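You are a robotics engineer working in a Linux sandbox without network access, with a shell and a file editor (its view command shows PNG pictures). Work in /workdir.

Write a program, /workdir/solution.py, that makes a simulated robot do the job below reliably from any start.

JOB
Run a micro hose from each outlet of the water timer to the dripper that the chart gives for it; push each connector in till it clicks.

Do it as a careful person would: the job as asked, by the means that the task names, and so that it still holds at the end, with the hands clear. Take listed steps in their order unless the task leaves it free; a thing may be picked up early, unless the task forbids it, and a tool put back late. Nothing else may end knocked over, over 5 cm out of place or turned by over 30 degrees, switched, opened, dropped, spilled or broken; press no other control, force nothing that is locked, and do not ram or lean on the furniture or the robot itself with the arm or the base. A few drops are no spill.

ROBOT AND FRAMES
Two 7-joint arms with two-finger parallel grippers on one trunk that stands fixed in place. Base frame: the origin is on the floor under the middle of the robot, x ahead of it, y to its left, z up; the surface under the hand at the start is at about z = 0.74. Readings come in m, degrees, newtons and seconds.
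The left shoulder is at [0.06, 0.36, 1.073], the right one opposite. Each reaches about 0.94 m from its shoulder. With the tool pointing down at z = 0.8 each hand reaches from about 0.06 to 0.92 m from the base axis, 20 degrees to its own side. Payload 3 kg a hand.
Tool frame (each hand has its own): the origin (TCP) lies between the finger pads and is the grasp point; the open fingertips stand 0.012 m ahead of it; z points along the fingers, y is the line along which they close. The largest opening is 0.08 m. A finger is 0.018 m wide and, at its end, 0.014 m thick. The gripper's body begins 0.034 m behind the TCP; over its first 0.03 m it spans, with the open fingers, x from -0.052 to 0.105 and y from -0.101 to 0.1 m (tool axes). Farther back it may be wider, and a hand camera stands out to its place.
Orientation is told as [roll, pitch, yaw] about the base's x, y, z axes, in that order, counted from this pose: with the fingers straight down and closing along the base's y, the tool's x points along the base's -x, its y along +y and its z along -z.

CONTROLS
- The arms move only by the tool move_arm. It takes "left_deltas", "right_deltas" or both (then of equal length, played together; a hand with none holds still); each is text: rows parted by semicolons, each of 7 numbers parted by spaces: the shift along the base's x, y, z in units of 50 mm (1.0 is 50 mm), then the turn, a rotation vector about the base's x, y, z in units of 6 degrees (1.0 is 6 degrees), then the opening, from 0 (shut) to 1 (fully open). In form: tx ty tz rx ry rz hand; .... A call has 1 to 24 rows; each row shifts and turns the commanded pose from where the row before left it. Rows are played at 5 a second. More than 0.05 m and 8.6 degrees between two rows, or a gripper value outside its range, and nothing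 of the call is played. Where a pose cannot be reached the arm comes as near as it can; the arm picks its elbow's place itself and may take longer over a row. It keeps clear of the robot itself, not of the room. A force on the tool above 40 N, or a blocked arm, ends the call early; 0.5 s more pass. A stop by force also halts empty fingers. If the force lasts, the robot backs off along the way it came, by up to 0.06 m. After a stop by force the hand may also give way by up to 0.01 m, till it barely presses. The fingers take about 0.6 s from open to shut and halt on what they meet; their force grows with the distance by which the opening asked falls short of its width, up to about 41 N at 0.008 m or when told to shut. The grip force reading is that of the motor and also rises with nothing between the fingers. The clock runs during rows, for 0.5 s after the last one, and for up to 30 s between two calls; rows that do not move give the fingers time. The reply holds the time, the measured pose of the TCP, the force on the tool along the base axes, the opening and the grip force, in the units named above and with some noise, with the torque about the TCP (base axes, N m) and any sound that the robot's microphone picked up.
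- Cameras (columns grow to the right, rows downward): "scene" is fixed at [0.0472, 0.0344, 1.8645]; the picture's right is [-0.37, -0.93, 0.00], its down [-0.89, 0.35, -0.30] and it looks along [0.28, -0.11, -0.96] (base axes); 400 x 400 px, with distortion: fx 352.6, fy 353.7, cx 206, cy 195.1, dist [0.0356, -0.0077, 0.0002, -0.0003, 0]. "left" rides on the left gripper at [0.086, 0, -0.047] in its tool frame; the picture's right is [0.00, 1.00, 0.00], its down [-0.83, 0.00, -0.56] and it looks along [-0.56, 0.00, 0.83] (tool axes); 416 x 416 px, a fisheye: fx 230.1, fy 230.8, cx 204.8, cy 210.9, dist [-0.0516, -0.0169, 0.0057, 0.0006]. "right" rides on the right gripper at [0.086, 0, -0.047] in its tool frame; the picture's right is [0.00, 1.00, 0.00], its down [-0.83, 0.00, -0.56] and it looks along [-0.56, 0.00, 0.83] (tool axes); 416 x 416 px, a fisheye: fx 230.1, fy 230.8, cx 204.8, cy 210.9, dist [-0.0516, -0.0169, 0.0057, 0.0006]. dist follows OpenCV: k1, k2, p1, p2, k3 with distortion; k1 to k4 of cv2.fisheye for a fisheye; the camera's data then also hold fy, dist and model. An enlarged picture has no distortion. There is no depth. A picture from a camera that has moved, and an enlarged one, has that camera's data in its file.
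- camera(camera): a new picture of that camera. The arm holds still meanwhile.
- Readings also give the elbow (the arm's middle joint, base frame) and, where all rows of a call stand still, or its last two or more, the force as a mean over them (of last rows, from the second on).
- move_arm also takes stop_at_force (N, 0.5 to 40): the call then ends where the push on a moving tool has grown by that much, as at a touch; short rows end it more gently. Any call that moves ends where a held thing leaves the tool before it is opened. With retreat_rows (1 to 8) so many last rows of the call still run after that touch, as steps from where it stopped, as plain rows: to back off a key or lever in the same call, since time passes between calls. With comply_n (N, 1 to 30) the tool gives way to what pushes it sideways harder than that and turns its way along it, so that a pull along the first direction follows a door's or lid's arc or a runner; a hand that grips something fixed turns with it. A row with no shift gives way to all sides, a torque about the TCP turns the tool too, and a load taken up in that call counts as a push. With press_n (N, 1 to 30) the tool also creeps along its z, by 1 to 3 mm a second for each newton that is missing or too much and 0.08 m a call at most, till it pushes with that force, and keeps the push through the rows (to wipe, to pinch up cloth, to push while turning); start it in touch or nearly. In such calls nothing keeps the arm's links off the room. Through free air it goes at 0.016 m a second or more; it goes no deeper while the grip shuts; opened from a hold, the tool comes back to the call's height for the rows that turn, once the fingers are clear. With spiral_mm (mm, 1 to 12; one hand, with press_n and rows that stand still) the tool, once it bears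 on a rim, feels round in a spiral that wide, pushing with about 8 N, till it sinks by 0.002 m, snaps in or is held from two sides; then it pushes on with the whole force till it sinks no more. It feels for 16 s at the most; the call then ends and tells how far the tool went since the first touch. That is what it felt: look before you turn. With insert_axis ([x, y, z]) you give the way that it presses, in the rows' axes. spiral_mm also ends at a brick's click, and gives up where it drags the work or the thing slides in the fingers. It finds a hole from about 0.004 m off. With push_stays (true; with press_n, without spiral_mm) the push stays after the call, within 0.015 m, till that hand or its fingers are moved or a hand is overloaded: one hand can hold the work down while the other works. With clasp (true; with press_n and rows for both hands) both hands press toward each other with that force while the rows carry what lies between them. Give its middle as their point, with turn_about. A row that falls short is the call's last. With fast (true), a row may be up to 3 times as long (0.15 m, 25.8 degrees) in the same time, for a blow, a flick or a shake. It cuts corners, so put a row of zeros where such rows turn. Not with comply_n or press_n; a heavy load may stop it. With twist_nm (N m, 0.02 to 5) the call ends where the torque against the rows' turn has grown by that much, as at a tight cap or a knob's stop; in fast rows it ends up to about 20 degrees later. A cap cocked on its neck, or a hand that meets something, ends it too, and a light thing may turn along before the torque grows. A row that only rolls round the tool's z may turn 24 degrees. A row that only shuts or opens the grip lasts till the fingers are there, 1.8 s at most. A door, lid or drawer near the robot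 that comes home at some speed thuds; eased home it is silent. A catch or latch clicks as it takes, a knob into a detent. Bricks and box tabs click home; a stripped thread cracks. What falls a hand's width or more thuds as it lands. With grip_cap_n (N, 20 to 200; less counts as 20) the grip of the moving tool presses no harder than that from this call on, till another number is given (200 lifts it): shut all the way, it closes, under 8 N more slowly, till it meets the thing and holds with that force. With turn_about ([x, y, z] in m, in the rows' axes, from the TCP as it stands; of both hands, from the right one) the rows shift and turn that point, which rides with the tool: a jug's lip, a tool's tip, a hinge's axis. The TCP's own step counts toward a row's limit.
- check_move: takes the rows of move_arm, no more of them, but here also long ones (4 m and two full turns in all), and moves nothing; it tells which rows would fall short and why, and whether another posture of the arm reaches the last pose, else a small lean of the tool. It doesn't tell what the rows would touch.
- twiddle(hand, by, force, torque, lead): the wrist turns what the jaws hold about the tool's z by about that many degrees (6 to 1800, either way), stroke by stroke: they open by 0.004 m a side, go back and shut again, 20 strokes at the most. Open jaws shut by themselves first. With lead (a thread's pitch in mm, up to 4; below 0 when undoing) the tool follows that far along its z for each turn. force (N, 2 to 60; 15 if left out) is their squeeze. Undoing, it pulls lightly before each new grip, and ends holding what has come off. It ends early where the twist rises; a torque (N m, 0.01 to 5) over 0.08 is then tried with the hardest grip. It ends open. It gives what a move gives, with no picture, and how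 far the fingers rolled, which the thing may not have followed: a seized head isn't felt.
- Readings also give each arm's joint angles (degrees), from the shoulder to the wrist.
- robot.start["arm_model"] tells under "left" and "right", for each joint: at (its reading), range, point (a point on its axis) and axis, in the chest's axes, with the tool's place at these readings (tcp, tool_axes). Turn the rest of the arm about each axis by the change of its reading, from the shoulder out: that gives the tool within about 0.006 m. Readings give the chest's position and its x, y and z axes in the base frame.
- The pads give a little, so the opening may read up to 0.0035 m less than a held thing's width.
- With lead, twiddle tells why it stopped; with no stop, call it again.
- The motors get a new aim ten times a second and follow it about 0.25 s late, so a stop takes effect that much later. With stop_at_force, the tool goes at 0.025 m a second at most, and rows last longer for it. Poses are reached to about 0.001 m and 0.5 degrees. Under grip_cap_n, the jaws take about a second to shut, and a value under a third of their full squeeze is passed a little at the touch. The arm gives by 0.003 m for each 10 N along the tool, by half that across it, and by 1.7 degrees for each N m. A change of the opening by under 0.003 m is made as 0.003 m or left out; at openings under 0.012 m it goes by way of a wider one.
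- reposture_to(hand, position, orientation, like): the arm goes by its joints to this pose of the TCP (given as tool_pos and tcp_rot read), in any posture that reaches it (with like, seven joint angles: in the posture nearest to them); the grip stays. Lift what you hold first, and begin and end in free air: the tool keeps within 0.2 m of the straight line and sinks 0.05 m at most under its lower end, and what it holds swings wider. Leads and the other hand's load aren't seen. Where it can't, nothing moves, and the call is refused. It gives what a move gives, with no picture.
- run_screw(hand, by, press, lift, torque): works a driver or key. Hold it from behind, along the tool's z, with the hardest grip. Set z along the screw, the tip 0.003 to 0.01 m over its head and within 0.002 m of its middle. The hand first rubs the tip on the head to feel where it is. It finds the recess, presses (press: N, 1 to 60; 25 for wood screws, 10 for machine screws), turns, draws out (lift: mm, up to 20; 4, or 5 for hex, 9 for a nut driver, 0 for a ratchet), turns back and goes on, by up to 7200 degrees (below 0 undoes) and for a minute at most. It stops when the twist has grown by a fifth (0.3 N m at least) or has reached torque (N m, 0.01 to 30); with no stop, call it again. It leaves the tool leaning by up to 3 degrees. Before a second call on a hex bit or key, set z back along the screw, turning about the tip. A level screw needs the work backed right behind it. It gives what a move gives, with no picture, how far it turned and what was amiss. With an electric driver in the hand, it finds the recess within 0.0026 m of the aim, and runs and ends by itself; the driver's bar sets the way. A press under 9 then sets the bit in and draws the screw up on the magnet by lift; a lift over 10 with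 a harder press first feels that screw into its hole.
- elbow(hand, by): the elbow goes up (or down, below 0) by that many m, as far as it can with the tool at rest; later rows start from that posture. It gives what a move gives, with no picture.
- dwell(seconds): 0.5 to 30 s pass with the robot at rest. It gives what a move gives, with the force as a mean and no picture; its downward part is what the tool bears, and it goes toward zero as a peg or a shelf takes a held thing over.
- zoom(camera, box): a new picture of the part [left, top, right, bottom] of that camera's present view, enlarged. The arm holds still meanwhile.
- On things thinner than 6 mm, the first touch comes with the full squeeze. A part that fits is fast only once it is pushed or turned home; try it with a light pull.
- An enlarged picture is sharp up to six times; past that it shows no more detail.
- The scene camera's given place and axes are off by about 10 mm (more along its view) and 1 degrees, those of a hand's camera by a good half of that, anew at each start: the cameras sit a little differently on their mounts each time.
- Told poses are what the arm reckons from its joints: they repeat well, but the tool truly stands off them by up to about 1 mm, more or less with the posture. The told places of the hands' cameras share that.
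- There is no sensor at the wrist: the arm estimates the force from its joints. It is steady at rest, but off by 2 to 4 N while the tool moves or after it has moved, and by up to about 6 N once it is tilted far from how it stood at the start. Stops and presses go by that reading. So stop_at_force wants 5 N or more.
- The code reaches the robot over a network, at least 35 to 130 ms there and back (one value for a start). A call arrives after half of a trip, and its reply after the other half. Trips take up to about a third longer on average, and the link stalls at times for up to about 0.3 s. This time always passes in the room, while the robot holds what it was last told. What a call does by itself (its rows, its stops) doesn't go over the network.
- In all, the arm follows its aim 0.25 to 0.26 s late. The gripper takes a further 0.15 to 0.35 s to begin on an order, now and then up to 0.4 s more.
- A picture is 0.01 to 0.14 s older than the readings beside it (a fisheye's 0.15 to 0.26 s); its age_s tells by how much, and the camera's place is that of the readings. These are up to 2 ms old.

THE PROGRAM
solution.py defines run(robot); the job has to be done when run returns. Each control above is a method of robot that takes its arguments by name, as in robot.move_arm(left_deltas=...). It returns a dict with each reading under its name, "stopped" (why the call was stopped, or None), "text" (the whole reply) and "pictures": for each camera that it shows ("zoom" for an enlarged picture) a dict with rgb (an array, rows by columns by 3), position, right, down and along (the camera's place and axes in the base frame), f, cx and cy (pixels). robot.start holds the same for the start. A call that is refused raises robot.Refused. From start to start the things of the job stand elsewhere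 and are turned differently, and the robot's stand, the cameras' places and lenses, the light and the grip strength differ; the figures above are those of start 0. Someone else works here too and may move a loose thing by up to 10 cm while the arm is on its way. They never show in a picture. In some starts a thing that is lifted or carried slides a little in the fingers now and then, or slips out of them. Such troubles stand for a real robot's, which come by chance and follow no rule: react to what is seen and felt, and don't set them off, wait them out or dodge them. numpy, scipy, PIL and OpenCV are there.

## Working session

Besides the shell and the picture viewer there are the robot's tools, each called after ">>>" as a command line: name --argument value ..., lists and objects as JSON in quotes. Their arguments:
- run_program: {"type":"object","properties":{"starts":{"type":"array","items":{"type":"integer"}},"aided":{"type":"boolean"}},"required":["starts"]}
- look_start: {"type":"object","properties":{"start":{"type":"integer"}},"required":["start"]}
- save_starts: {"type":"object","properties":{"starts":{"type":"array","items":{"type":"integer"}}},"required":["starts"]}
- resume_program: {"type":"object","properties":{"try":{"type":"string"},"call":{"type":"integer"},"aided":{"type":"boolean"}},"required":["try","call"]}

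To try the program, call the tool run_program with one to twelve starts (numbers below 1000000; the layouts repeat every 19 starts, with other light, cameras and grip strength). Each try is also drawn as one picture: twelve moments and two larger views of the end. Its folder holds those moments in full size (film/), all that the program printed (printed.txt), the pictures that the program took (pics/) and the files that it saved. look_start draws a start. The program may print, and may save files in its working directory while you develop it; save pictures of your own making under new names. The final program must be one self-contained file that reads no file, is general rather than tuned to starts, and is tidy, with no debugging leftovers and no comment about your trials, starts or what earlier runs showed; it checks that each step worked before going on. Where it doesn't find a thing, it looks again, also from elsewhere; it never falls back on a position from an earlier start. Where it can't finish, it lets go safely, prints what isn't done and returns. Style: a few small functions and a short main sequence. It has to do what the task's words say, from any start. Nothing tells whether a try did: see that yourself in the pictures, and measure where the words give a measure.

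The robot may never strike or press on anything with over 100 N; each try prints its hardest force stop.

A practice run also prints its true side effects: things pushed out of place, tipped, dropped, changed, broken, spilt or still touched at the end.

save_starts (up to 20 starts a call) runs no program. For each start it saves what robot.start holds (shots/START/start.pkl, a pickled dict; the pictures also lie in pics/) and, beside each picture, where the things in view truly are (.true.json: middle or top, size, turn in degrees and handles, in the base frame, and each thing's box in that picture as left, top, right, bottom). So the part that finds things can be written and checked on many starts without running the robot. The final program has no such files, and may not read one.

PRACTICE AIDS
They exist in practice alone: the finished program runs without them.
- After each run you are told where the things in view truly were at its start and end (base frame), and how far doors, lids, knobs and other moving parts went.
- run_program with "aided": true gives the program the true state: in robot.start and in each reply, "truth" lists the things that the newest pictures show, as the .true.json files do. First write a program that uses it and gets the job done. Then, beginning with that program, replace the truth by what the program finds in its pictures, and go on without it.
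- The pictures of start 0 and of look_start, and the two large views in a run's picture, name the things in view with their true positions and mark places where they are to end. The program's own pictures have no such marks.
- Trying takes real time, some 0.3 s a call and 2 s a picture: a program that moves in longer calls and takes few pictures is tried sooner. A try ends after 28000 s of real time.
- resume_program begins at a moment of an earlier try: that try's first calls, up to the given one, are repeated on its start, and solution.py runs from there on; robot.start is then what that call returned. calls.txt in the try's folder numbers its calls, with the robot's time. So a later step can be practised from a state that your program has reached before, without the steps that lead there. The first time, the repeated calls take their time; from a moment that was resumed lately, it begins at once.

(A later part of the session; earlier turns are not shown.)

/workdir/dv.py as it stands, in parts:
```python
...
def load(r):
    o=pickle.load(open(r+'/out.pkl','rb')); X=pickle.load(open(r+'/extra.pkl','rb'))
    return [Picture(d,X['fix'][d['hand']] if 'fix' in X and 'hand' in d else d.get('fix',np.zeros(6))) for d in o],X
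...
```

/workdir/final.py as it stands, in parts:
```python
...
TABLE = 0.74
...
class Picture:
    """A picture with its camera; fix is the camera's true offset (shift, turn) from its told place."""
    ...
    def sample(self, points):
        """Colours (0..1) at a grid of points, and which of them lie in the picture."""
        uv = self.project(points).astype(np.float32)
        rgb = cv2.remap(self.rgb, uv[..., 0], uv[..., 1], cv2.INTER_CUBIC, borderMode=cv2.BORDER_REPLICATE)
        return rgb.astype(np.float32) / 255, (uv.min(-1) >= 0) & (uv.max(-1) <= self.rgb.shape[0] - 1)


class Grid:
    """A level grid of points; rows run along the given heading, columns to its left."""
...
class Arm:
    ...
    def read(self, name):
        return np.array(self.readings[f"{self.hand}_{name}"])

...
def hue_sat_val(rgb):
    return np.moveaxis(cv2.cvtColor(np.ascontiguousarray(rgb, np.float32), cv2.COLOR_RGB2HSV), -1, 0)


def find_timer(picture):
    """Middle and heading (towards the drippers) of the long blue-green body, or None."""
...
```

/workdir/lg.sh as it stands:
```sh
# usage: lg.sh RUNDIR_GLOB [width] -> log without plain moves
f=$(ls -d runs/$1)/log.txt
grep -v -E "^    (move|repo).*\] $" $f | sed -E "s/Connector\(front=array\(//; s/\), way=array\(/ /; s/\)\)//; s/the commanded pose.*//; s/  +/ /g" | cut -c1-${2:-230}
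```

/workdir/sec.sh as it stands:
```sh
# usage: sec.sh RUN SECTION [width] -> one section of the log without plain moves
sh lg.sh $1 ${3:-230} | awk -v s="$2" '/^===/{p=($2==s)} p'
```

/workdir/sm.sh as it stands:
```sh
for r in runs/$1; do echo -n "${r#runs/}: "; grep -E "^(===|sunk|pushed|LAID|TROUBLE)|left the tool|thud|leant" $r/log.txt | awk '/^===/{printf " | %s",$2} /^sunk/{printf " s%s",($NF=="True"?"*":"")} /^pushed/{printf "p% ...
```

>>> run_program --starts '[69,70,71,72,73,74,75,76,77,78,79,80]'

```text
start 69: the program ran to its end; ended at 1534 s after 1016 calls; force stops 0; side effects: none; picture: runs/034_start69/film.png
truly, at the start (base frame, m): micro hose middle [0.403, 0.171, 0.746]; hose connector middle [0.466, 0.347, 0.747], turned 162.0 degrees; hose connector middle [0.343, -0.005, 0.747], turned -17.0 degrees; micro hose middle [0.324, -0.292, 0.744]; hose connector middle [0.325, -0.105, 0.747], turned 179.0 degrees; hose connector middle [0.323, -0.478, 0.747], turned 179.0 degrees; micro hose middle [0.367, 0.11, 0.744]; hose connector middle [0.384, 0.29, 0.747], turned 160.0 degrees; hose connector middle [0.37, -0.074, 0.747], turned 175.0 degrees; micro hose middle [0.366, -0.348, 0.744]; hose connector middle [0.368, -0.161, 0.747], turned 179.0 degrees; hose connector middle [0.365, -0.534, 0.747], turned 179.0 degrees; micro hose middle [0.44, 0.101, 0.745]; hose connector middle [0.427, 0.287, 0.748], turned -86.0 degrees; hose connector middle [0.449, -0.084, 0.747], turned -171.0 degrees; micro hose middle [0.412, -0.294, 0.744]
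truly, at the end (base frame, m): micro hose middle [0.565, -0.16, 0.889]; hose connector middle [0.518, -0.079, 0.792], turned -31.0 degrees; hose connector middle [0.59, -0.235, 0.808], turned -179.0 degrees; micro hose middle [0.569, 0.042, 0.888]; hose connector middle [0.59, 0.125, 0.808], turned 2.0 degrees; hose connector middle [0.518, -0.037, 0.792], turned -168.0 degrees; micro hose middle [0.569, -0.042, 0.888]; hose connector middle [0.59, 0.035, 0.808], turned 3.0 degrees; hose connector middle [0.518, -0.121, 0.792], turned -123.0 degrees; micro hose middle [0.569, -0.243, 0.888]; hose connector middle [0.518, -0.163, 0.792], turned -5.0 degrees; hose connector middle [0.59, -0.325, 0.808], turned 180.0 degrees; micro hose middle [0.557, 0.005, 0.885]; hose connector middle [0.59, -0.055, 0.808], turned 2.0 degrees; hose connector middle [0.519, 0.005, 0.792], turned -176.0 degrees; micro hose middle [0.558, -0.209, 0.882]
O2 left hand: the connector is not held well
All six hoses are plugged in.

start 70: the program crashed; ended at 899 s after 569 calls; force stops 1, the hardest at 53 N; side effects: dw hose5 is still touched; picture: runs/034_start70/film.png
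truly, at the start (base frame, m): micro hose middle [0.228, 0.172, 0.744]; hose connector middle [0.244, 0.358, 0.747], turned 175.0 degrees; hose connector middle [0.212, -0.014, 0.747], turned 175.0 degrees; micro hose middle [0.235, -0.308, 0.744]; hose connector middle [0.224, -0.122, 0.747], turned -177.0 degrees; hose connector middle [0.246, -0.494, 0.747], turned -177.0 degrees; micro hose middle [0.279, 0.224, 0.744]; hose connector middle [0.298, 0.409, 0.747], turned 174.0 degrees; hose connector middle [0.26, 0.038, 0.747], turned 174.0 degrees; micro hose middle [0.258, -0.21, 0.744]; hose connector middle [0.249, -0.024, 0.747], turned -178.0 degrees; hose connector middle [0.267, -0.397, 0.747], turned -178.0 degrees; micro hose middle [0.361, 0.187, 0.744]; hose connector middle [0.386, 0.372, 0.747], turned 172.0 degrees; hose connector middle [0.337, 0.002, 0.747], turned 172.0 degrees; micro hose middle [0.367, -0.276, 0.744]
truly, at the end (base frame, m): micro hose middle [0.555, -0.367, 0.809]; hose connector middle [0.527, -0.515, 0.748], turned 147.0 degrees; hose connector middle [0.489, -0.275, 0.808], turned -180.0 degrees; micro hose middle [0.549, 0.276, 0.812]; hose connector middle [0.49, 0.175, 0.808], turned -1.0 degrees; hose connector middle [0.526, 0.431, 0.748], turned 49.0 degrees; micro hose middle [0.507, -0.302, 0.831]; hose connector middle [0.423, -0.4, 0.75], turned 51.0 degrees; hose connector middle [0.49, -0.185, 0.808], turned -180.0 degrees; micro hose middle [0.47, 0.204, 0.822]; hose connector middle [0.49, 0.085, 0.808], turned 1.0 degrees; hose connector middle [0.354, 0.288, 0.749], turned -125.0 degrees; micro hose middle [0.462, 0.044, 0.892]; hose connector middle [0.49, -0.005, 0.808], turned 0.0 degrees; hose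 connector middle [0.418, 0.055, 0.793], turned -166.0 degrees; micro hose middle [0.492, -0.185, 0.858]
Traceback (most recent call last):
  File "solution.py", line 1285, in run
    try: _run(robot)
         ~~~~^^^^^^^
  File "solution.py", line 1228, in run
    open_outlets = connect(arms, bench, chart)
  File "solution.py", line 1282, in connect
    return _connect(arms, bench, chart)
  File "solution.py", line 1208, in connect
    insist(plug_second_end, arms, bench, dripper, chart.index(dripper))
    ~~~~~~^^^^^^^^^^^^^^^^^^^^^^^^^^^^^^^^^^^^^^^^^^^^^^^^^^^^^^^^^^^^^
  File "solution.py", line 1193, in insist
    arm.park()
    ~~~~~~~~^^
  File "solution.py", line 283, in park
    self.travel(home, opening=JAW)
    ~~~~~~~~~~~^^^^^^^^^^^^^^^^^^^
  File "solution.py", line 274, in travel
    if self.reposture(pose, like) and self.can(pose, *onward) and self.move(pose, **options):
                                                                  ~~~~~~~~~^^^^^^^^^^^^^^^^^
  File "solution.py", line 223, in move
    stopped = self.call("move_arm", **{self.hand + "_deltas": ";".join(rows[:24])}, **options)["stopped"]
              ~~~~~~~~~^^^^^^^^^^^^^^^^^^^^^^^^^^^^^^^^^^^^^^^^^^^^^^^^^^^^^^^^^^^^^^^^^^^^^^^
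  File "solution.py", line 1250, in _call2
    r = _call(self, control, **k); h = self.hand
  File "solution.py", line 195, in call
    reply = getattr(self.robot, control)(**arguments)
Refused: row 1 steps farther than a row can; nothing moved

start 71: the program ran to its end; ended at 24 s after 20 calls; force stops 0; side effects: none; picture: runs/034_start71/film.png
truly, at the start (base frame, m): micro hose middle [0.282, 0.055, 0.744]; hose connector middle [0.283, 0.242, 0.747], turned 179.0 degrees; hose connector middle [0.281, -0.131, 0.747], turned 179.0 degrees; micro hose middle [0.274, -0.392, 0.744]; hose connector middle [0.256, -0.207, 0.747], turned -175.0 degrees; hose connector middle [0.292, -0.578, 0.747], turned -175.0 degrees; micro hose middle [0.326, 0.046, 0.744]; hose connector middle [0.328, 0.232, 0.747], turned 179.0 degrees; hose connector middle [0.324, -0.141, 0.747], turned 179.0 degrees; micro hose middle [0.323, -0.389, 0.744]; hose connector middle [0.315, -0.202, 0.747], turned -178.0 degrees; hose connector middle [0.332, -0.575, 0.747], turned -178.0 degrees; micro hose middle [0.401, 0.101, 0.744]; hose connector middle [0.442, 0.283, 0.747], turned 167.0 degrees; hose connector middle [0.36, -0.081, 0.747], turned 167.0 degrees; micro hose middle [0.423, -0.35, 0.744]
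truly, at the end (base frame, m): micro hose middle [0.282, 0.055, 0.744]; hose connector middle [0.283, 0.242, 0.747], turned 179.0 degrees; hose connector middle [0.281, -0.131, 0.747], turned 179.0 degrees; micro hose middle [0.274, -0.392, 0.744]; hose connector middle [0.256, -0.207, 0.747], turned -175.0 degrees; hose connector middle [0.292, -0.578, 0.747], turned -175.0 degrees; micro hose middle [0.326, 0.046, 0.744]; hose connector middle [0.328, 0.232, 0.747], turned 179.0 degrees; hose connector middle [0.324, -0.141, 0.747], turned 179.0 degrees; micro hose middle [0.323, -0.389, 0.744]; hose connector middle [0.315, -0.202, 0.747], turned -178.0 degrees; hose connector middle [0.332, -0.575, 0.747], turned -178.0 degrees; micro hose middle [0.401, 0.101, 0.744]; hose connector middle [0.442, 0.283, 0.747], turned 167.0 degrees; hose connector middle [0.36, -0.081, 0.747], turned 167.0 degrees; micro hose middle [0.423, -0.35, 0.744]
Not done, no hose is plugged in: the timer's outlets are not in view.

start 72: the program ran to its end; ended at 1777 s after 1166 calls; force stops 0; side effects: none; picture: runs/034_start72/film.png
truly, at the start (base frame, m): micro hose middle [0.221, 0.149, 0.744]; hose connector middle [0.215, 0.335, 0.747], turned -179.0 degrees; hose connector middle [0.228, -0.037, 0.747], turned -179.0 degrees; micro hose middle [0.237, -0.293, 0.744]; hose connector middle [0.251, -0.107, 0.747], turned 175.0 degrees; hose connector middle [0.224, -0.479, 0.747], turned 175.0 degrees; micro hose middle [0.334, 0.196, 0.744]; hose connector middle [0.371, 0.379, 0.747], turned 171.0 degrees; hose connector middle [0.29, 0.014, 0.747], turned 170.0 degrees; micro hose middle [0.292, -0.289, 0.744]; hose connector middle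 [0.296, -0.103, 0.747], turned 178.0 degrees; hose connector middle [0.288, -0.476, 0.747], turned 178.0 degrees; micro hose middle [0.307, 0.251, 0.745]; hose connector middle [0.303, 0.437, 0.747], turned 178.0 degrees; hose connector middle [0.341, 0.071, 0.748], turned -78.0 degrees; micro hose middle [0.33, -0.219, 0.744]
truly, at the end (base frame, m): micro hose middle [0.468, -0.193, 0.888]; hose connector middle [0.418, -0.113, 0.792], turned -1.0 degrees; hose connector middle [0.49, -0.275, 0.808], turned -179.0 degrees; micro hose middle [0.47, 0.092, 0.888]; hose connector middle [0.49, 0.175, 0.808], turned 1.0 degrees; hose connector middle [0.418, 0.013, 0.792], turned -174.0 degrees; micro hose middle [0.471, 0.006, 0.888]; hose connector middle [0.49, 0.085, 0.808], turned 1.0 degrees; hose connector middle [0.418, -0.071, 0.793], turned -148.0 degrees; micro hose middle [0.458, 0.056, 0.884]; hose connector middle [0.49, -0.005, 0.808], turned 1.0 degrees; hose connector middle [0.418, 0.055, 0.792], turned -150.0 degrees; micro hose middle [0.466, -0.108, 0.889]; hose connector middle [0.418, -0.029, 0.793], turned -29.0 degrees; hose connector middle [0.49, -0.185, 0.808], turned -179.0 degrees; micro hose middle [0.465, -0.157, 0.884]
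O3 right hand: a place is out of the right arm's reach
All six hoses are plugged in.

start 73: the program ran to its end; ended at 1637 s after 1061 calls; force stops 0; side effects: none; picture: runs/034_start73/film.png
truly, at the start (base frame, m): micro hose middle [0.275, 0.078, 0.744]; hose connector middle [0.258, 0.264, 0.747], turned -175.0 degrees; hose connector middle [0.291, -0.107, 0.747], turned -175.0 degrees; micro hose middle [0.264, -0.441, 0.744]; hose connector middle [0.259, -0.254, 0.747], turned -179.0 degrees; hose connector middle [0.27, -0.627, 0.747], turned -179.0 degrees; micro hose middle [0.368, 0.095, 0.744]; hose connector middle [0.401, 0.278, 0.747], turned 172.0 degrees; hose connector middle [0.336, -0.089, 0.747], turned 171.0 degrees; micro hose middle [0.31, -0.441, 0.746]; hose connector middle [0.337, -0.257, 0.747], turned -90.0 degrees; hose connector middle [0.309, -0.625, 0.747], turned -171.0 degrees; micro hose middle [0.378, 0.021, 0.745]; hose connector middle [0.361, 0.206, 0.748], turned -135.0 degrees; hose connector middle [0.388, -0.166, 0.747], turned 180.0 degrees; micro hose middle [0.324, -0.382, 0.744]
truly, at the end (base frame, m): micro hose middle [0.518, -0.341, 0.888]; hose connector middle [0.468, -0.263, 0.792], turned 1.0 degrees; hose connector middle [0.54, -0.425, 0.808], turned -180.0 degrees; micro hose middle [0.516, -0.308, 0.884]; hose connector middle [0.468, -0.305, 0.792], turned -71.0 degrees; hose connector middle [0.54, -0.245, 0.808], turned -179.0 degrees; micro hose middle [0.523, -0.144, 0.887]; hose connector middle [0.54, -0.065, 0.808], turned 1.0 degrees; hose connector middle [0.469, -0.221, 0.792], turned -134.0 degrees; micro hose middle [0.519, -0.258, 0.888];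 hose connector middle [0.468, -0.179, 0.792], turned -40.0 degrees; hose connector middle [0.54, -0.335, 0.808], turned -180.0 degrees; micro hose middle [0.502, -0.097, 0.885]; hose connector middle [0.54, -0.155, 0.808], turned 0.0 degrees; hose connector middle [0.468, -0.095, 0.792], turned -117.0 degrees; micro hose middle [0.519, -0.059, 0.888]
All six hoses are plugged in.

start 74: the program ran to its end; ended at 1698 s after 1105 calls; force stops 0; side effects: none; picture: runs/034_start74/film.png
truly, at the start (base frame, m): micro hose middle [0.278, 0.052, 0.744]; hose connector middle [0.296, 0.238, 0.747], turned 174.0 degrees; hose connector middle [0.259, -0.134, 0.747], turned 174.0 degrees; micro hose middle [0.335, -0.457, 0.744]; hose connector middle [0.284, -0.278, 0.747], turned -165.0 degrees; hose connector middle [0.386, -0.637, 0.747], turned -165.0 degrees; micro hose middle [0.326, 0.057, 0.744]; hose connector middle [0.345, 0.242, 0.747], turned 174.0 degrees; hose connector middle [0.307, -0.129, 0.747], turned 174.0 degrees; micro hose middle [0.402, -0.359, 0.746]; hose connector middle [0.331, -0.188, 0.748], turned -67.0 degrees; hose connector middle [0.454, -0.538, 0.747], turned -158.0 degrees; micro hose middle [0.447, 0.136, 0.744]; hose connector middle [0.505, 0.314, 0.747], turned 161.0 degrees; hose connector middle [0.389, -0.041, 0.747], turned 161.0 degrees; micro hose middle [0.378, -0.314, 0.744]
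truly, at the end (base frame, m): micro hose middle [0.507, -0.007, 0.889]; hose connector middle [0.54, 0.075, 0.808], turned 1.0 degrees; hose connector middle [0.468, -0.087, 0.792], turned 180.0 degrees; micro hose middle [0.512, -0.206, 0.89]; hose connector middle [0.468, -0.129, 0.792], turned 0.0 degrees; hose connector middle [0.54, -0.285, 0.808], turned -179.0 degrees; micro hose middle [0.505, -0.293, 0.889]; hose connector middle [0.468, -0.213, 0.792], turned 1.0 degrees; hose connector middle [0.54, -0.375, 0.808], turned -180.0 degrees; micro hose middle [0.515, -0.096, 0.89]; hose connector middle [0.54, -0.015, 0.808], turned 0.0 degrees; hose connector middle [0.468, -0.171, 0.792], turned -168.0 degrees; micro hose middle [0.517, -0.223, 0.89]; hose connector middle [0.468, -0.255, 0.792], turned -31.0 degrees; hose connector middle [0.54, -0.195, 0.808], turned -180.0 degrees; micro hose middle [0.516, -0.076, 0.89]
All six hoses are plugged in.

start 75: the program ran to its end; ended at 1411 s after 954 calls; force stops 0; side effects: none; picture: runs/034_start75/film.png
truly, at the start (base frame, m): micro hose middle [0.278, 0.108, 0.744]; hose connector middle [0.269, 0.294, 0.747], turned -178.0 degrees; hose connector middle [0.287, -0.078, 0.747], turned -178.0 degrees; micro hose middle [0.291, -0.358, 0.744]; hose connector middle [0.294, -0.172, 0.747], turned 178.0 degrees; hose connector middle [0.289, -0.545, 0.747], turned 178.0 degrees; micro hose middle [0.328, 0.117, 0.744]; hose connector middle [0.328, 0.303, 0.747], turned 180.0 degrees; hose connector middle [0.329, -0.07, 0.747], turned 180.0 degrees; micro hose middle [0.35, -0.388, 0.744]; hose connector middle [0.358, -0.202, 0.747], turned 177.0 degrees;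 hose connector middle [0.342, -0.574, 0.747], turned 177.0 degrees; micro hose middle [0.39, 0.182, 0.744]; hose connector middle [0.424, 0.365, 0.747], turned 169.0 degrees; hose connector middle [0.357, -0.002, 0.747], turned 169.0 degrees; micro hose middle [0.392, -0.333, 0.744]
truly, at the end (base frame, m): micro hose middle [0.516, -0.245, 0.889]; hose connector middle [0.468, -0.163, 0.792], turned -11.0 degrees; hose connector middle [0.54, -0.325, 0.808], turned -180.0 degrees; micro hose middle [0.518, 0.042, 0.888]; hose connector middle [0.54, 0.125, 0.808], turned 1.0 degrees; hose connector middle [0.468, -0.037, 0.792], turned -176.0 degrees; micro hose middle [0.523, -0.047, 0.887]; hose connector middle [0.54, 0.035, 0.808], turned 2.0 degrees; hose connector middle [0.468, -0.121, 0.792], turned -177.0 degrees; micro hose middle [0.518, -0.159, 0.888]; hose connector middle [0.468, -0.079, 0.792], turned -30.0 degrees; hose connector middle [0.54, -0.235, 0.808], turned -179.0 degrees; micro hose middle [0.508, 0.005, 0.885]; hose connector middle [0.54, -0.055, 0.808], turned 2.0 degrees; hose connector middle [0.468, 0.005, 0.792], turned -169.0 degrees; micro hose middle [0.507, -0.207, 0.883]
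All six hoses are plugged in.

start 76: the program ran to its end; ended at 1774 s after 1227 calls; force stops 0; side effects: none; picture: runs/034_start76/film.png
truly, at the start (base frame, m): micro hose middle [0.238, 0.249, 0.744]; hose connector middle [0.218, 0.063, 0.747], turned 172.0 degrees; micro hose middle [0.223, -0.343, 0.744]; hose connector middle [0.249, -0.158, 0.747], turned 167.0 degrees; hose connector middle [0.204, -0.529, 0.747], turned 171.0 degrees; micro hose middle [0.256, 0.095, 0.744]; hose connector middle [0.306, 0.272, 0.747], turned 97.0 degrees; hose connector middle [0.234, -0.09, 0.747], turned 175.0 degrees; micro hose middle [0.35, -0.299, 0.746]; hose connector middle [0.271, -0.132, 0.747], turned 17.0 degrees; hose connector middle [0.476, -0.427, 0.748], turned -121.0 degrees; micro hose middle [0.314, 0.161, 0.744]; hose connector middle [0.315, 0.347, 0.747], turned 179.0 degrees; hose connector middle [0.312, -0.025, 0.747], turned 179.0 degrees; micro hose middle [0.33, -0.278, 0.744]; hose connector middle [0.327, -0.092, 0.747], turned 179.0 degrees
truly, at the end (base frame, m): micro hose middle [0.469, -0.192, 0.887]; hose connector middle [0.418, -0.113, 0.792], turned 0.0 degrees; hose connector middle [0.49, -0.275, 0.809], turned 180.0 degrees; micro hose middle [0.456, 0.018, 0.885]; hose connector middle [0.49, -0.005, 0.808], turned 2.0 degrees; hose connector middle [0.418, 0.055, 0.792], turned -136.0 degrees; micro hose middle [0.468, 0.005, 0.888]; hose connector middle [0.49, 0.085, 0.808], turned 0.0 degrees; hose connector middle [0.418, -0.071, 0.792], turned -148.0 degrees; micro hose middle [0.481, -0.129, 0.889]; hose connector middle [0.49, -0.095, 0.808], turned -33.0 degrees; hose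 connector middle [0.418, -0.155, 0.792], turned -179.0 degrees; micro hose middle [0.459, 0.077, 0.887]; hose connector middle [0.49, 0.175, 0.808], turned -1.0 degrees; hose connector middle [0.417, 0.013, 0.792], turned -178.0 degrees; micro hose middle [0.457, -0.112, 0.89]
D0 left hand: something lies under the hand
O4 right hand: the connector is not held well
All six hoses are plugged in.

start 77: the program ran to its end; ended at 1575 s after 1031 calls; force stops 0; side effects: none; picture: runs/034_start77/film.png
truly, at the start (base frame, m): micro hose middle [0.36, 0.148, 0.746]; hose connector middle [0.413, 0.326, 0.747], turned 165.0 degrees; hose connector middle [0.311, -0.031, 0.747], turned -158.0 degrees; micro hose middle [0.288, -0.373, 0.746]; hose connector middle [0.305, -0.189, 0.748], turned -98.0 degrees; hose connector middle [0.275, -0.559, 0.747], turned 177.0 degrees; micro hose middle [0.347, 0.085, 0.747]; hose connector middle [0.366, 0.269, 0.747], turned 176.0 degrees; hose connector middle [0.283, -0.081, 0.749], turned -116.0 degrees; micro hose middle [0.308, -0.347, 0.744]; hose connector middle [0.263, -0.167, 0.747], turned -165.0 degrees; hose connector middle [0.348, -0.529, 0.747], turned -165.0 degrees; micro hose middle [0.345, 0.012, 0.748]; hose connector middle [0.274, 0.174, 0.748], turned -32.0 degrees; hose connector middle [0.344, -0.169, 0.747], turned 166.0 degrees; micro hose middle [0.416, -0.424, 0.744]
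truly, at the end (base frame, m): micro hose middle [0.515, -0.21, 0.889]; hose connector middle [0.468, -0.129, 0.792], turned -11.0 degrees; hose connector middle [0.54, -0.285, 0.808], turned -179.0 degrees; micro hose middle [0.52, -0.092, 0.888]; hose connector middle [0.54, -0.015, 0.808], turned 0.0 degrees; hose connector middle [0.468, -0.171, 0.792], turned -121.0 degrees; micro hose middle [0.507, -0.292, 0.89]; hose connector middle [0.469, -0.213, 0.792], turned 4.0 degrees; hose connector middle [0.54, -0.375, 0.808], turned -178.0 degrees; micro hose middle [0.507, -0.011, 0.89]; hose connector middle [0.54, 0.075, 0.808], turned 3.0 degrees; hose connector middle [0.468, -0.087, 0.792], turned -177.0 degrees; micro hose middle [0.497, -0.051, 0.887]; hose connector middle [0.54, -0.105, 0.808], turned 2.0 degrees; hose connector middle [0.468, -0.045, 0.792], turned -164.0 degrees; micro hose middle [0.494, -0.247, 0.885]
All six hoses are plugged in.

start 78: the program ran to its end; ended at 1505 s after 1037 calls; force stops 0; side effects: none; picture: runs/034_start78/film.png
truly, at the start (base frame, m): micro hose middle [0.248, 0.15, 0.744]; hose connector middle [0.247, 0.336, 0.747], turned 180.0 degrees; hose connector middle [0.248, -0.037, 0.747], turned 180.0 degrees; micro hose middle [0.243, -0.416, 0.746]; hose connector middle [0.296, -0.242, 0.748], turned -122.0 degrees; hose connector middle [0.237, -0.601, 0.747], turned -171.0 degrees; micro hose middle [0.288, 0.09, 0.744]; hose connector middle [0.275, 0.276, 0.747], turned -177.0 degrees; hose connector middle [0.3, -0.096, 0.747], turned -177.0 degrees; micro hose middle [0.248, -0.291, 0.744]; hose connector middle [0.214, -0.107, 0.747], turned -179.0 degrees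; hose connector middle [0.278, -0.476, 0.747], turned 177.0 degrees; micro hose middle [0.377, 0.126, 0.744]; hose connector middle [0.415, 0.309, 0.747], turned 168.0 degrees; hose connector middle [0.34, -0.057, 0.747], turned 168.0 degrees; micro hose middle [0.358, -0.355, 0.744]
truly, at the end (base frame, m): micro hose middle [0.466, -0.291, 0.889]; hose connector middle [0.418, -0.213, 0.792], turned 0.0 degrees; hose connector middle [0.49, -0.375, 0.808], turned 180.0 degrees; micro hose middle [0.466, -0.076, 0.89]; hose connector middle [0.49, -0.105, 0.808], turned 2.0 degrees; hose connector middle [0.418, -0.045, 0.792], turned -118.0 degrees; micro hose middle [0.444, -0.257, 0.881]; hose connector middle [0.418, -0.255, 0.792], turned 3.0 degrees; hose connector middle [0.49, -0.195, 0.808], turned 179.0 degrees; micro hose middle [0.457, -0.008, 0.889]; hose connector middle [0.49, 0.075, 0.808], turned 1.0 degrees; hose connector middle [0.418, -0.087, 0.792], turned 157.0 degrees; micro hose middle [0.466, -0.096, 0.891]; hose connector middle [0.49, -0.015, 0.808], turned 0.0 degrees; hose connector middle [0.419, -0.171, 0.792], turned -151.0 degrees; micro hose middle [0.458, -0.207, 0.889]
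All six hoses are plugged in.

start 79: the program ran to its end; ended at 1494 s after 1000 calls; force stops 0; side effects: none; picture: runs/034_start79/film.png
truly, at the start (base frame, m): micro hose middle [0.268, 0.085, 0.744]; hose connector middle [0.28, 0.271, 0.747], turned 176.0 degrees; hose connector middle [0.257, -0.101, 0.747], turned 176.0 degrees; micro hose middle [0.288, -0.318, 0.744]; hose connector middle [0.289, -0.131, 0.747], turned 179.0 degrees; hose connector middle [0.287, -0.505, 0.747], turned 179.0 degrees; micro hose middle [0.356, 0.144, 0.744]; hose connector middle [0.377, 0.329, 0.747], turned 173.0 degrees; hose connector middle [0.334, -0.042, 0.747], turned 173.0 degrees; micro hose middle [0.335, -0.294, 0.744]; hose connector middle [0.344, -0.108, 0.747], turned 177.0 degrees; hose connector middle [0.327, -0.481, 0.747], turned 177.0 degrees; micro hose middle [0.39, 0.083, 0.744]; hose connector middle [0.402, 0.27, 0.747], turned 176.0 degrees; hose connector middle [0.379, -0.103, 0.747], turned 176.0 degrees; micro hose middle [0.376, -0.385, 0.744]
truly, at the end (base frame, m): micro hose middle [0.517, -0.296, 0.889]; hose connector middle [0.468, -0.213, 0.792], turned -5.0 degrees; hose connector middle [0.54, -0.375, 0.808], turned 180.0 degrees; micro hose middle [0.517, -0.01, 0.888]; hose connector middle [0.54, 0.075, 0.808], turned 1.0 degrees; hose connector middle [0.467, -0.087, 0.792], turned 177.0 degrees; micro hose middle [0.526, -0.097, 0.886]; hose connector middle [0.54, -0.015, 0.808], turned 0.0 degrees; hose connector middle [0.468, -0.171, 0.792], turned -125.0 degrees; micro hose middle [0.52, -0.206, 0.888]; hose connector middle [0.469, -0.129, 0.792], turned -2.0 degrees; hose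 connector middle [0.54, -0.285, 0.808], turned 180.0 degrees; micro hose middle [0.502, -0.046, 0.885]; hose connector middle [0.54, -0.105, 0.808], turned 2.0 degrees; hose connector middle [0.468, -0.045, 0.792], turned -148.0 degrees; micro hose middle [0.505, -0.255, 0.883]
All six hoses are plugged in.

start 80: the program ran to its end; ended at 1454 s after 931 calls; force stops 0; side effects: none; picture: runs/034_start80/film.png
truly, at the start (base frame, m): micro hose middle [0.409, 0.112, 0.744]; hose connector middle [0.41, 0.298, 0.747], turned 179.0 degrees; hose connector middle [0.409, -0.075, 0.747], turned 179.0 degrees; micro hose middle [0.43, -0.362, 0.744]; hose connector middle [0.408, -0.177, 0.747], turned -174.0 degrees; hose connector middle [0.452, -0.548, 0.747], turned -174.0 degrees; micro hose middle [0.486, 0.157, 0.744]; hose connector middle [0.484, 0.343, 0.747], turned -180.0 degrees; hose connector middle [0.489, -0.03, 0.747], turned -180.0 degrees; micro hose middle [0.528, -0.347, 0.744]; hose connector middle [0.483, -0.166, 0.747], turned -167.0 degrees; hose connector middle [0.573, -0.528, 0.747], turned -167.0 degrees; micro hose middle [0.556, 0.097, 0.744]; hose connector middle [0.581, 0.281, 0.747], turned 172.0 degrees; hose connector middle [0.531, -0.088, 0.747], turned 172.0 degrees; micro hose middle [0.482, -0.238, 0.744]
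truly, at the end (base frame, m): micro hose middle [0.658, 0.042, 0.89]; hose connector middle [0.69, 0.125, 0.808], turned 1.0 degrees; hose connector middle [0.617, -0.037, 0.792], turned -179.0 degrees; micro hose middle [0.657, -0.242, 0.89]; hose connector middle [0.618, -0.163, 0.792], turned 5.0 degrees; hose connector middle [0.69, -0.325, 0.808], turned 180.0 degrees; micro hose middle [0.673, -0.045, 0.887]; hose connector middle [0.69, 0.035, 0.808], turned 0.0 degrees; hose connector middle [0.618, -0.121, 0.792], turned -149.0 degrees; micro hose middle [0.668, -0.158, 0.888]; hose connector middle [0.618, -0.079, 0.792], turned -4.0 degrees; hose connector middle [0.69, -0.235, 0.808], turned -179.0 degrees; micro hose middle [0.655, -0.002, 0.888]; hose connector middle [0.69, -0.055, 0.808], turned 1.0 degrees; hose connector middle [0.618, 0.005, 0.792], turned -161.0 degrees; micro hose middle [0.649, -0.198, 0.886]
All six hoses are plugged in.
```

```bash
cd /workdir && sh sm.sh '034_*'; sh sec.sh 034_start70 O3 260 | tail -42; cat pk.py
```

```text
034_start69:  | start | D0 sp* | D5 s* | D1 sp* | D4 sp* | D2 sp* | D3 sp* | O2 SLIP T sp* | O3 L s* | O1 L s* | O4 L sp* | O0 L s* | O5 L sp* | end
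034_start70:  | start | D0 sp* | D5 s* | D1 sp* | D4 s* | D2 s* | D3 sp* | O2 s* | O3 L sp*
034_start71: 
034_start72:  | start | D0 sp* | D5 s* | D1 sp* | D4 L sp* | D2 L sp* | D3 L sp* | O2 L s* | O3 T L sp* | O1 L s* | O4 L s* | O0 L s* | O5 L sp* | end
034_start73:  | start | D0 sp* | D5 s* | D1 sp* | D4 sp* | D2 s* | D3 L s* | O2 L sp* | O3 L sp* | O1 L sp* | O4 L s* | O0 L sp* | O5 L sp* | end
034_start74:  | start | D0 s* | D5 sp* | D1 L sp* | D4 s* | D2 L s* | D3 L sp* | O2 L sp* | O3 L s* | O1 sp* | O4 L s* | O0 sp* | O5 L L sp* | end
034_start75:  | start | D0 sp* | D5 spp* | D1 sp* | D4 sp* | D2 sp* | D3 sp* | O2 s* | O3 L sp* | O1 sp* | O4 L s* | O0 L sp* | O5 L sp* | end
034_start76:  | start | D0 L T s* | D5 s* | D1 L s* | D4 s* | D2 sp* | D3 s* | O2 s* | O3 L s* | O1 L sp* | O4 L T sp* | O0 L L sp* | O5 L L sp* | end
034_start77:  | start | D0 sp* | D5 sp* | D1 sp* | D4 L sp* | D2 sp* | D3 sp* | O2 sp* | O3 L sp* | O1 L sp* | O4 s* | O0 L L sp* | O5 L sp* | end
034_start78:  | start | D0 s* | D5 s* | D1 s* | D4 s* | D2 L sp* | D3 L sp* | O2 L sp* | O3 LEANT LEANT s* LEANT LEANT LEANT LEANT LEANT LEANT LEANT | O1 LEANT LEANT LEANT LEANT L sp* | O4 sp* | O0 L sp* | O5 L s* | end
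034_start79:  | start | D0 sp* | D5 sp* | D1 s* | D4 sp* | D2 sp* | D3 sp* | O2 L sp* | O3 L sp* | O1 L sp* | O4 sp* | O0 sp* | O5 L L sp* | end
034_start80:  | start | D0 sp* | D5 sp* | D1 s* | D4 sp* | D2 s* | D3 s* | O2 sp* | O3 L sp* | O1 L s* | O4 sp* | O0 L sp* | O5 L s* | end
=== O3
scene [116, 117, 118, 119, 120, 121]
ties 
 [-0.0821 -0.1991 0.7484] [0. 0.01 0. 1.03 0.01 0.01] 
 [-0.0732 0.3392 0.7484] [0.01 0.97 0. 0. 0. 0. ] 
 [ 0.1028 -0.4715 0.7513] [0. 0. 0. 0. 0.01 0.97] 
 [0.1055 0.4886 0.7427] [1.03 0.01 0. 0. 0. 0. ] 
 [-0.0048 -0.3513 0.7504] [0. 0. 0. 0.1 1. 0.01]
fetch 0 [] 1.00
lay_out [-0.0821 -0.1991 0.7484] [-0.0724 -0.2001 0.756 ] -6.272333654672593 -> [-0.108 -0.2186 0.7584] 43.999999999999986
LAID
peek 122 laid
scene [123, 124, 125, 126, 127, 128]
ties 
 [-0.1152 -0.2208 0.7465] [0. 0. 0. 1.15 0.01 0.01] 
 [ 0.1021 -0.4706 0.7517] [0. 0. 0. 0. 0.04 0.92] 
 [-0.0738 0.3379 0.7518] [0.01 0.92 0. 0. 0. 0. ] 
 [0.1037 0.4884 0.7441] [1.04 0.01 0. 0. 0. 0. ] 
 [-0.0041 -0.3522 0.7474] [0. 0. 0. 0.13 1.04 0.01]
fetch 0 [0] 0.00
refit 129 [ 0.3053, -0.2679, 0.7468] [-0.9636, -0.1459, -0.2238] 0.70 0.86 moved [2.2857 2.4584 0.353 ]
refit 130 [ 0.3054, -0.268 , 0.7468] [-0.9646, -0.1442, -0.221 ] 0.74 0.80 moved [ 0.0664 -0.0655 -0.0068]
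refit 131 [ 0.306 , -0.268 , 0.7458] [-0.9739, -0.1302, -0.1858] 0.77 0.48 moved [ 0.5817 -0.0133 -0.9974]
held 132 [16.905 0.0589 26.4727] 48.8 0.89 0.0135
slid 133 [ 0.0063 -0.6522 -2.2931] 0.88 0.0134
 move r 879.1 [0.4076, -0.1565, 0.8075] [2.8, -50.0, -2.4] F [-0.1, -1.6, 1.2] w 0.0134 q [-42, -78, 123, 149, 151, 18, -44] ['the right tool went since the first touch: [-0.0028, -0.0011, -0.005]', 'stopped in row 3 (right hand): it sank and bears again, or i
pressed 20 [-0.1 -1.6 1.2] 3
sunk [1.4587 0.8044 6.5742] 3.1 48.8 False
regrip 0.0135 [-2.2 -0.3 0.6]
 move r 886.3 [0.4111, -0.1554, 0.8032] [0.2, -43.7, -0.4] F [1.3, 2.8, 29.3] w 0.0135 q [-47, -72, 121, 149, 142, 20, -44] ['heard: snap']
pressed 30 [ 1.3 2.8 29.3] 4
pushed [-6.9359 -0.8474 19.1651] True
 move r 893.8 [0.3322, -0.1557, 0.9424] [0.4, -13.3, -0.3] F [-1.9, -2.0, 0.0] w 0.0245 q [-106, 2, 152, 141, 160, -33, -117] ['right hand out of reach, approached as far as the arm can: row 1 (row 1: joint 6 at its end (1 is at the shoulder); short by 0.012 m
peek 134 plugged
 move r 894.8 [0.332, -0.1556, 0.9431] [0.4, -13.3, -0.3] F [-1.8, -0.7, -0.1] w 0.0245 q [-105, 2, 152, 141, 160, -33, -117] ['right hand out of reach, approached as far as the arm can: row 1 (row 1: joint 3, 6 at its end (1 is at the shoulder); short by 0.02
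cannot right [[0.32, -0.66, 1.1, 0.0, 0.0]] right hand would fall short: row 1 (row 1: joint 3, 5, 6 at its end (1 is at the shoulder); short by 0.525 m and 13.0 degrees; another posture of the arm reaches the last pose)
travel [10, -10, 10, 130, 0, 55, 0]
 repo r 898.4 [0.5039, -0.2324, 0.9037] [24.9, -24.7, 26.9] F [-11.2, 9.5, -8.1] w 0.0232 q [-87, -10, 98, 147, 75, 42, -84] ['stopped (right hand): the force on the tool passed its limit at 53 N (the readings are from after the stop); 
# usage: pk.py size cols RUN:idx,idx RUN:idx ... -> v/a.png
import sys,pickle,cv2,numpy as np
size,cols=int(sys.argv[1]),int(sys.argv[2]); ims=[]
for a in sys.argv[3:]:
    r,ix=a.split(':'); o=pickle.load(open('runs/'+r+'/out.pkl','rb'))
    for i in map(int,ix.split(',')):
        p=o[i]; im=cv2.resize(p['rgb'][:,:,::-1],(size,size),interpolation=cv2.INTER_CUBIC)
        cv2.putText(im,'%s %d %s'%(r[9:],i,p.get('tag','')),(4,16),0,.5,(0,255,255),1,cv2.LINE_AA); ims.append(im)
while len(ims)%cols: ims.append(ims[0]*0)
cv2.imwrite('v/a.png',np.vstack([np.hstack(ims[k:k+cols]) for k in range(0,len(ims),cols)]))
```

```bash
cd /workdir && cat runs/034_start71/log.txt | cut -c1-200; python pk.py 416 4 034_start71:0,1,2,3 ; python - <<'EOF'
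import pickle
P=pickle.load(open('/workdir/runs/034_start71/out.pkl','rb')); print(len(P))
EOF
```

```text
    move l 1.0 [0.4823, 0.056, 1.0497] [0.0, 0.0, 0.2] F [0.2, -0.1, -0.3] w 0.08 q [30, -3, 6, 126, 0, 58, 36] 
    move l 5.5 [0.3192, 0.661, 1.1005] [-0.1, 0.0, 0.2] F [-0.2, -0.8, -1.0] w 0.08 q [0, -39, -42, 141, -26, 72, -26] 
    repo l 6.8 [0.3199, 0.6599, 1.0997] [-0.1, 0.0, 0.0] F [0.4, -0.2, -0.1] w 0.08 q [-18, -32, -27, 142, -15, 68, -36] 
    move r 9.6 [0.4999, -0.0798, 1.0798] [0.0, 0.0, -0.1] F [-1.5, 3.4, 0.7] w 0.08 q [10, -5, 22, 123, 2, 62, 31] 
    move r 11.8 [0.6202, -0.1499, 1.12] [0.1, 0.0, 0.0] F [0.0, 2.1, 1.0] w 0.08 q [5, 7, 17, 102, -2, 71, 22] 
    move r 14.5 [0.4205, 0.0002, 1.0999] [0.1, 0.0, -0.1] F [0.8, 0.7, 0.6] w 0.08 q [16, -9, 28, 123, 4, 65, 42] 
    move r 17.5 [0.4994, -0.301, 1.1203] [-0.3, 0.1, 0.1] F [-0.2, 2.5, -0.5] w 0.08 q [3, -20, 4, 132, 1, 68, 6] 
    move l 18.8 [0.3198, 0.6599, 1.1] [-0.1, 0.0, 0.0] F [0.7, -0.4, -1.1] w 0.08 q [-18, -32, -27, 142, -15, 68, -36] 
    repo l 19.6 [0.3198, 0.6599, 1.1] [-0.1, 0.0, 0.0] F [0.7, -0.4, -1.1] w 0.08 q [-18, -32, -27, 142, -15, 68, -36] 
    move r 22.9 [0.3202, -0.6593, 1.0997] [0.1, -0.1, 0.1] F [-0.7, 2.2, -0.7] w 0.08 q [-16, -32, -29, 142, -16, 68, -35] 
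    repo r 23.7 [0.3199, -0.6604, 1.0998] [0.1, -0.1, 0.1] F [0.4, 2.4, -1.1] w 0.08 q [-18, -32, -27, 142, -15, 67, -36] 
4
```

View /workdir/v/a.png

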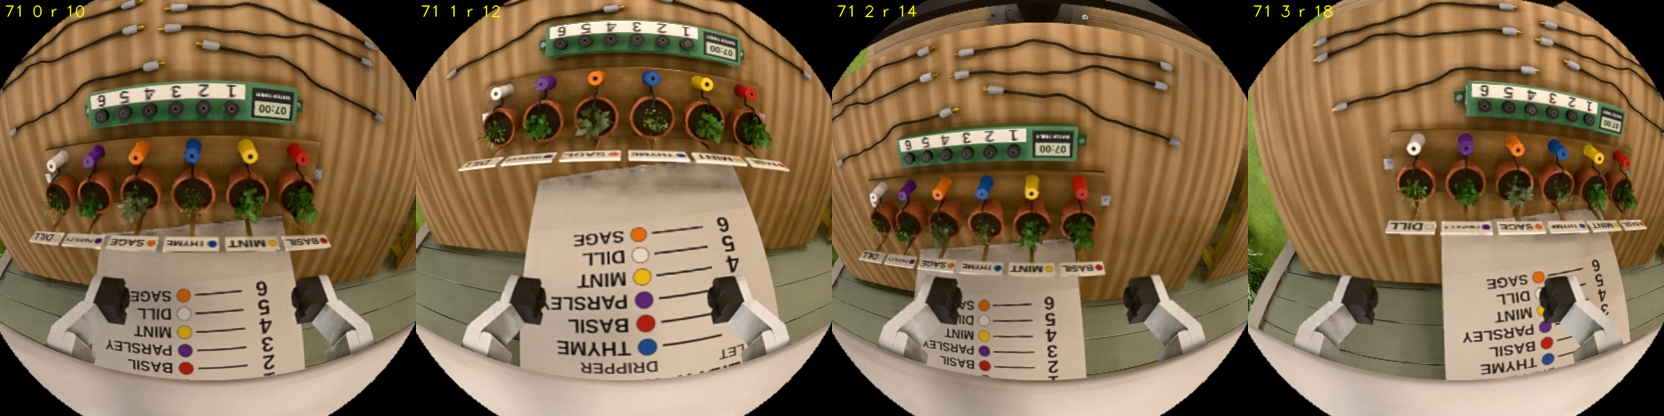

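```bash
cd /workdir && awk '/^===/{p=($2=="O3")} p' runs/034_start70/log.txt | tail -22 | cut -c1-520; echo; grep -n -i "leant" runs/034_start78/log.txt | cut -c1-420 | head -5
```

```text
    move r 869.0 [0.4107, -0.1552, 0.8171] [0.2, -46.9, -0.1] F [-0.7, -1.9, 0.5] w 0.0134 q [-43, -76, 120, 150, 142, 20, -40] 
    move r 879.1 [0.4076, -0.1565, 0.8075] [2.8, -50.0, -2.4] F [-0.1, -1.6, 1.2] w 0.0134 q [-42, -78, 123, 149, 151, 18, -44] ['the right tool went since the first touch: [-0.0028, -0.0011, -0.005]', 'stopped in row 3 (right hand): it sank and bears again, or is held from two sides; the commanded pose is now the measured one']
pressed 20 [-0.1 -1.6  1.2] 3
    move r 880.1 [0.4073, -0.1553, 0.8075] [0.2, -50.1, -0.3] F [-0.9, -0.6, 1.8] w 0.0134 q [-42, -78, 123, 149, 150, 17, -44] 
sunk [1.4587 0.8044 6.5742] 3.1 48.8 False
    move r 881.5 [0.4074, -0.1569, 0.8077] [0.2, -50.1, -0.3] F [-1.4, -1.9, 0.4] w 0.0215 q [-42, -78, 123, 149, 150, 17, -44] 
    move r 883.1 [0.4114, -0.1552, 0.8072] [-0.1, -43.1, 0.0] F [-2.0, -0.7, 0.0] w 0.0215 q [-47, -71, 120, 149, 140, 20, -44] 
    move r 884.5 [0.4115, -0.1551, 0.8072] [-0.1, -43.1, 0.0] F [-2.2, -0.3, 0.6] w 0.0135 q [-47, -71, 120, 149, 140, 20, -44] 
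regrip 0.0135 [-2.2 -0.3  0.6]
    move r 886.3 [0.4111, -0.1554, 0.8032] [0.2, -43.7, -0.4] F [1.3, 2.8, 29.3] w 0.0135 q [-47, -72, 121, 149, 142, 20, -44] ['heard: snap']
pressed 30 [ 1.3  2.8 29.3] 4
    move r 887.5 [0.4113, -0.1553, 0.8032] [-0.2, -43.2, 0.1] F [-1.4, -1.3, 3.9] w 0.0135 q [-47, -72, 121, 149, 141, 20, -43] 
pushed [-6.9359 -0.8474 19.1651] True
    move r 888.9 [0.4116, -0.1552, 0.8022] [-0.2, -43.2, 0.1] F [-1.5, -1.7, 1.4] w 0.0245 q [-47, -72, 121, 149, 141, 20, -43] 
    move r 890.5 [0.3772, -0.1547, 0.8386] [-0.2, -43.2, 0.1] F [-1.4, -1.7, 0.8] w 0.0245 q [-39, -63, 117, 155, 136, 14, -41] 
    move r 892.6 [0.3325, -0.1552, 0.9302] [0.1, -14.9, -0.3] F [-1.1, 0.3, 0.2] w 0.0245 q [-79, 1, 128, 143, 155, -30, -110] 
    move r 893.8 [0.3322, -0.1557, 0.9424] [0.4, -13.3, -0.3] F [-1.9, -2.0, 0.0] w 0.0245 q [-106, 2, 152, 141, 160, -33, -117] ['right hand out of reach, approached as far as the arm can: row 1 (row 1: joint 6 at its end (1 is at the shoulder); short by 0.012 m and 2.0 degrees)']
peek 134 plugged
    move r 894.8 [0.332, -0.1556, 0.9431] [0.4, -13.3, -0.3] F [-1.8, -0.7, -0.1] w 0.0245 q [-105, 2, 152, 141, 160, -33, -117] ['right hand out of reach, approached as far as the arm can: row 1 (row 1: joint 3, 6 at its end (1 is at the shoulder); short by 0.026 m and 0.0 degrees)']
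cannot right [[0.32, -0.66, 1.1, 0.0, 0.0]] right hand would fall short: row 1 (row 1: joint 3, 5, 6 at its end (1 is at the shoulder); short by 0.525 m and 13.0 degrees; another posture of the arm reaches the last pose)
travel [10, -10, 10, 130, 0, 55, 0]
    repo r 898.4 [0.5039, -0.2324, 0.9037] [24.9, -24.7, 26.9] F [-11.2, 9.5, -8.1] w 0.0232 q [-87, -10, 98, 147, 75, 42, -84] ['stopped (right hand): the force on the tool passed its limit at 53 N (the readings are from after the stop); the commanded pose is now the measured one']

611:    move r 982.2 [0.4101, -0.2557, 0.8016] [1.2, -49.3, -0.7] F [-0.6, 5.1, -0.3] w 0.0136 q [-40, -88, 129, 160, 162, 34, -46] ['the right tool went since the first touch: [-0.0011, -0.0005, -0.0077]', 'the right forearm leant on something, up to 49 N', 'heard: snap', 'hardest press of base, trunk or arm so far: 45 N', "stopped in row 3 (right hand): the arm was blocked (forearm on the robot's body); the command
613:    move r 983.2 [0.4101, -0.2557, 0.8016] [1.1, -49.3, -0.6] F [-1.0, 4.9, -0.5] w 0.0136 q [-40, -88, 129, 160, 162, 34, -46] ['the right forearm leant on something, up to 45 N', 'hardest press of base, trunk or arm so far: 45 N', "stopped in row 2 (right hand): the arm was blocked (forearm on the robot's body); the commanded pose is now the measured one"]
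615:    move r 984.5 [0.4103, -0.2557, 0.8018] [0.7, -49.2, -0.2] F [1.4, 1.3, 0.2] w 0.0237 q [-40, -88, 129, 160, 161, 34, -46] ['the right forearm leant on something, up to 44 N', 'hardest press of base, trunk or arm so far: 45 N', "stopped in row 1 (right hand): the arm was blocked (forearm on the robot's body); the commanded pose is now the measured one"]
616:    move r 986.1 [0.4104, -0.2552, 0.8024] [0.7, -49.3, -0.1] F [1.1, 0.3, -0.4] w 0.0237 q [-40, -88, 129, 160, 161, 34, -46] ['the right forearm leant on something, up to 45 N', 'hardest press of base, trunk or arm so far: 45 N', "stopped in row 1 (right hand): the arm was blocked (forearm on the robot's body); the commanded pose is now the measured one"]
617:    move r 986.8 [0.4109, -0.2556, 0.8032] [0.5, -49.3, 0.1] F [1.2, 0.1, -0.2] w 0.0237 q [-40, -88, 129, 160, 161, 34, -46] ['the right forearm leant on something, up to 46 N', 'hardest press of base, trunk or arm so far: 45 N', "stopped in row 2 (right hand): the arm was blocked (forearm on the robot's body); the commanded pose is now the measured one"]
```

```bash
cd /workdir && cat dv.py | head -60; python - <<'EOF'
import pickle,glob,numpy as np,cv2
exec(open('final.py').read())
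for r in sorted(glob.glob('runs/0[23]*')):
    try: P=pickle.load(open(r+'/out.pkl','rb'))
    except Exception: continue
    d=P[0]
    if d.get('model')!='fisheye' or d.get('hand')!='right' or abs(d['pose'][0][0]-0.5)>0.01: continue
    p=Picture(d,np.zeros(6))
    grid = Grid([0.55, 0, TABLE + 0.033], (0.4, 0.6), 0.002)
    rgb, seen = p.sample(grid.points)
    hue, sat, val = hue_sat_val(rgb)
    g=seen&(hue>95)&(hue<200)&(sat>0.25)&(val>0.08)
    t=find_timer(p)
    print(r[5:],t is not None,np.percentile(hue[g],[25,50,75,90]).round(),np.percentile(sat[g],50).round(2),np.median(rgb[seen],0).round(2))
EOF
```

```text
import pickle,glob,time,sys
for f in sorted(glob.glob('src/[a-w]_*.py')): exec(compile(open(f).read(),f,'exec'))
np.set_printoptions(precision=4,suppress=True,linewidth=200)
def load(r):
    o=pickle.load(open(r+'/out.pkl','rb')); X=pickle.load(open(r+'/extra.pkl','rb'))
    return [Picture(d,X['fix'][d['hand']] if 'fix' in X and 'hand' in d else d.get('fix',np.zeros(6))) for d in o],X
def bgr(rgb): return np.ascontiguousarray((np.clip(rgb,0,1)*255).astype(np.uint8)[:,:,::-1])
def draw(p,conns=(),lines=(),k=2):
    im=cv2.resize(p.rgb[:,:,::-1],None,fx=k,fy=k,interpolation=cv2.INTER_CUBIC)
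    px=lambda q:np.round((p.project(q)+0.5)*k-0.5).astype(np.int32)
    cols=[(0,0,255),(0,255,0),(255,0,0),(0,255,255),(255,0,255),(255,255,0)]
    for i,l in enumerate(lines): cv2.polylines(im,[px(l)],False,cols[i%6],1)
    for i,c in enumerate(conns):
        a,b=px(c.at([-BARREL,PIN])); cv2.line(im,tuple(a),tuple(b),(0,0,255),1); cv2.putText(im,str(i),tuple(b+[3,-3]),0,.45,(255,255,255),1)
    return im
def drawfit(p,c,size=416):
    im=cv2.resize(p.rgb[:,:,::-1],None,fx=2,fy=2,interpolation=cv2.INTER_CUBIC)
    for sh,col in((PIN_SHAPE,(255,0,0)),(BARREL_SHAPE,(0,0,255))):
        for q in (p.project(outline(p,c,sh))+0.5)*2-0.5: cv2.circle(im,tuple(np.round(q*8).astype(int)),12,col,-1,cv2.LINE_AA,3)
    return cv2.resize(im,(size,size),interpolation=cv2.INTER_AREA)
020_start0 True [104. 143. 148. 152.] 0.57 [0.44 0.34 0.22]
020_start12 True [102. 127. 147. 149.] 0.45 [0.64 0.53 0.39]
020_start3 True [102. 140. 143. 144.] 0.39 [0.63 0.53 0.38]Traceback (most recent call last):
  File "<stdin>", line 6, in <module>
IndexError: list index out of range
```

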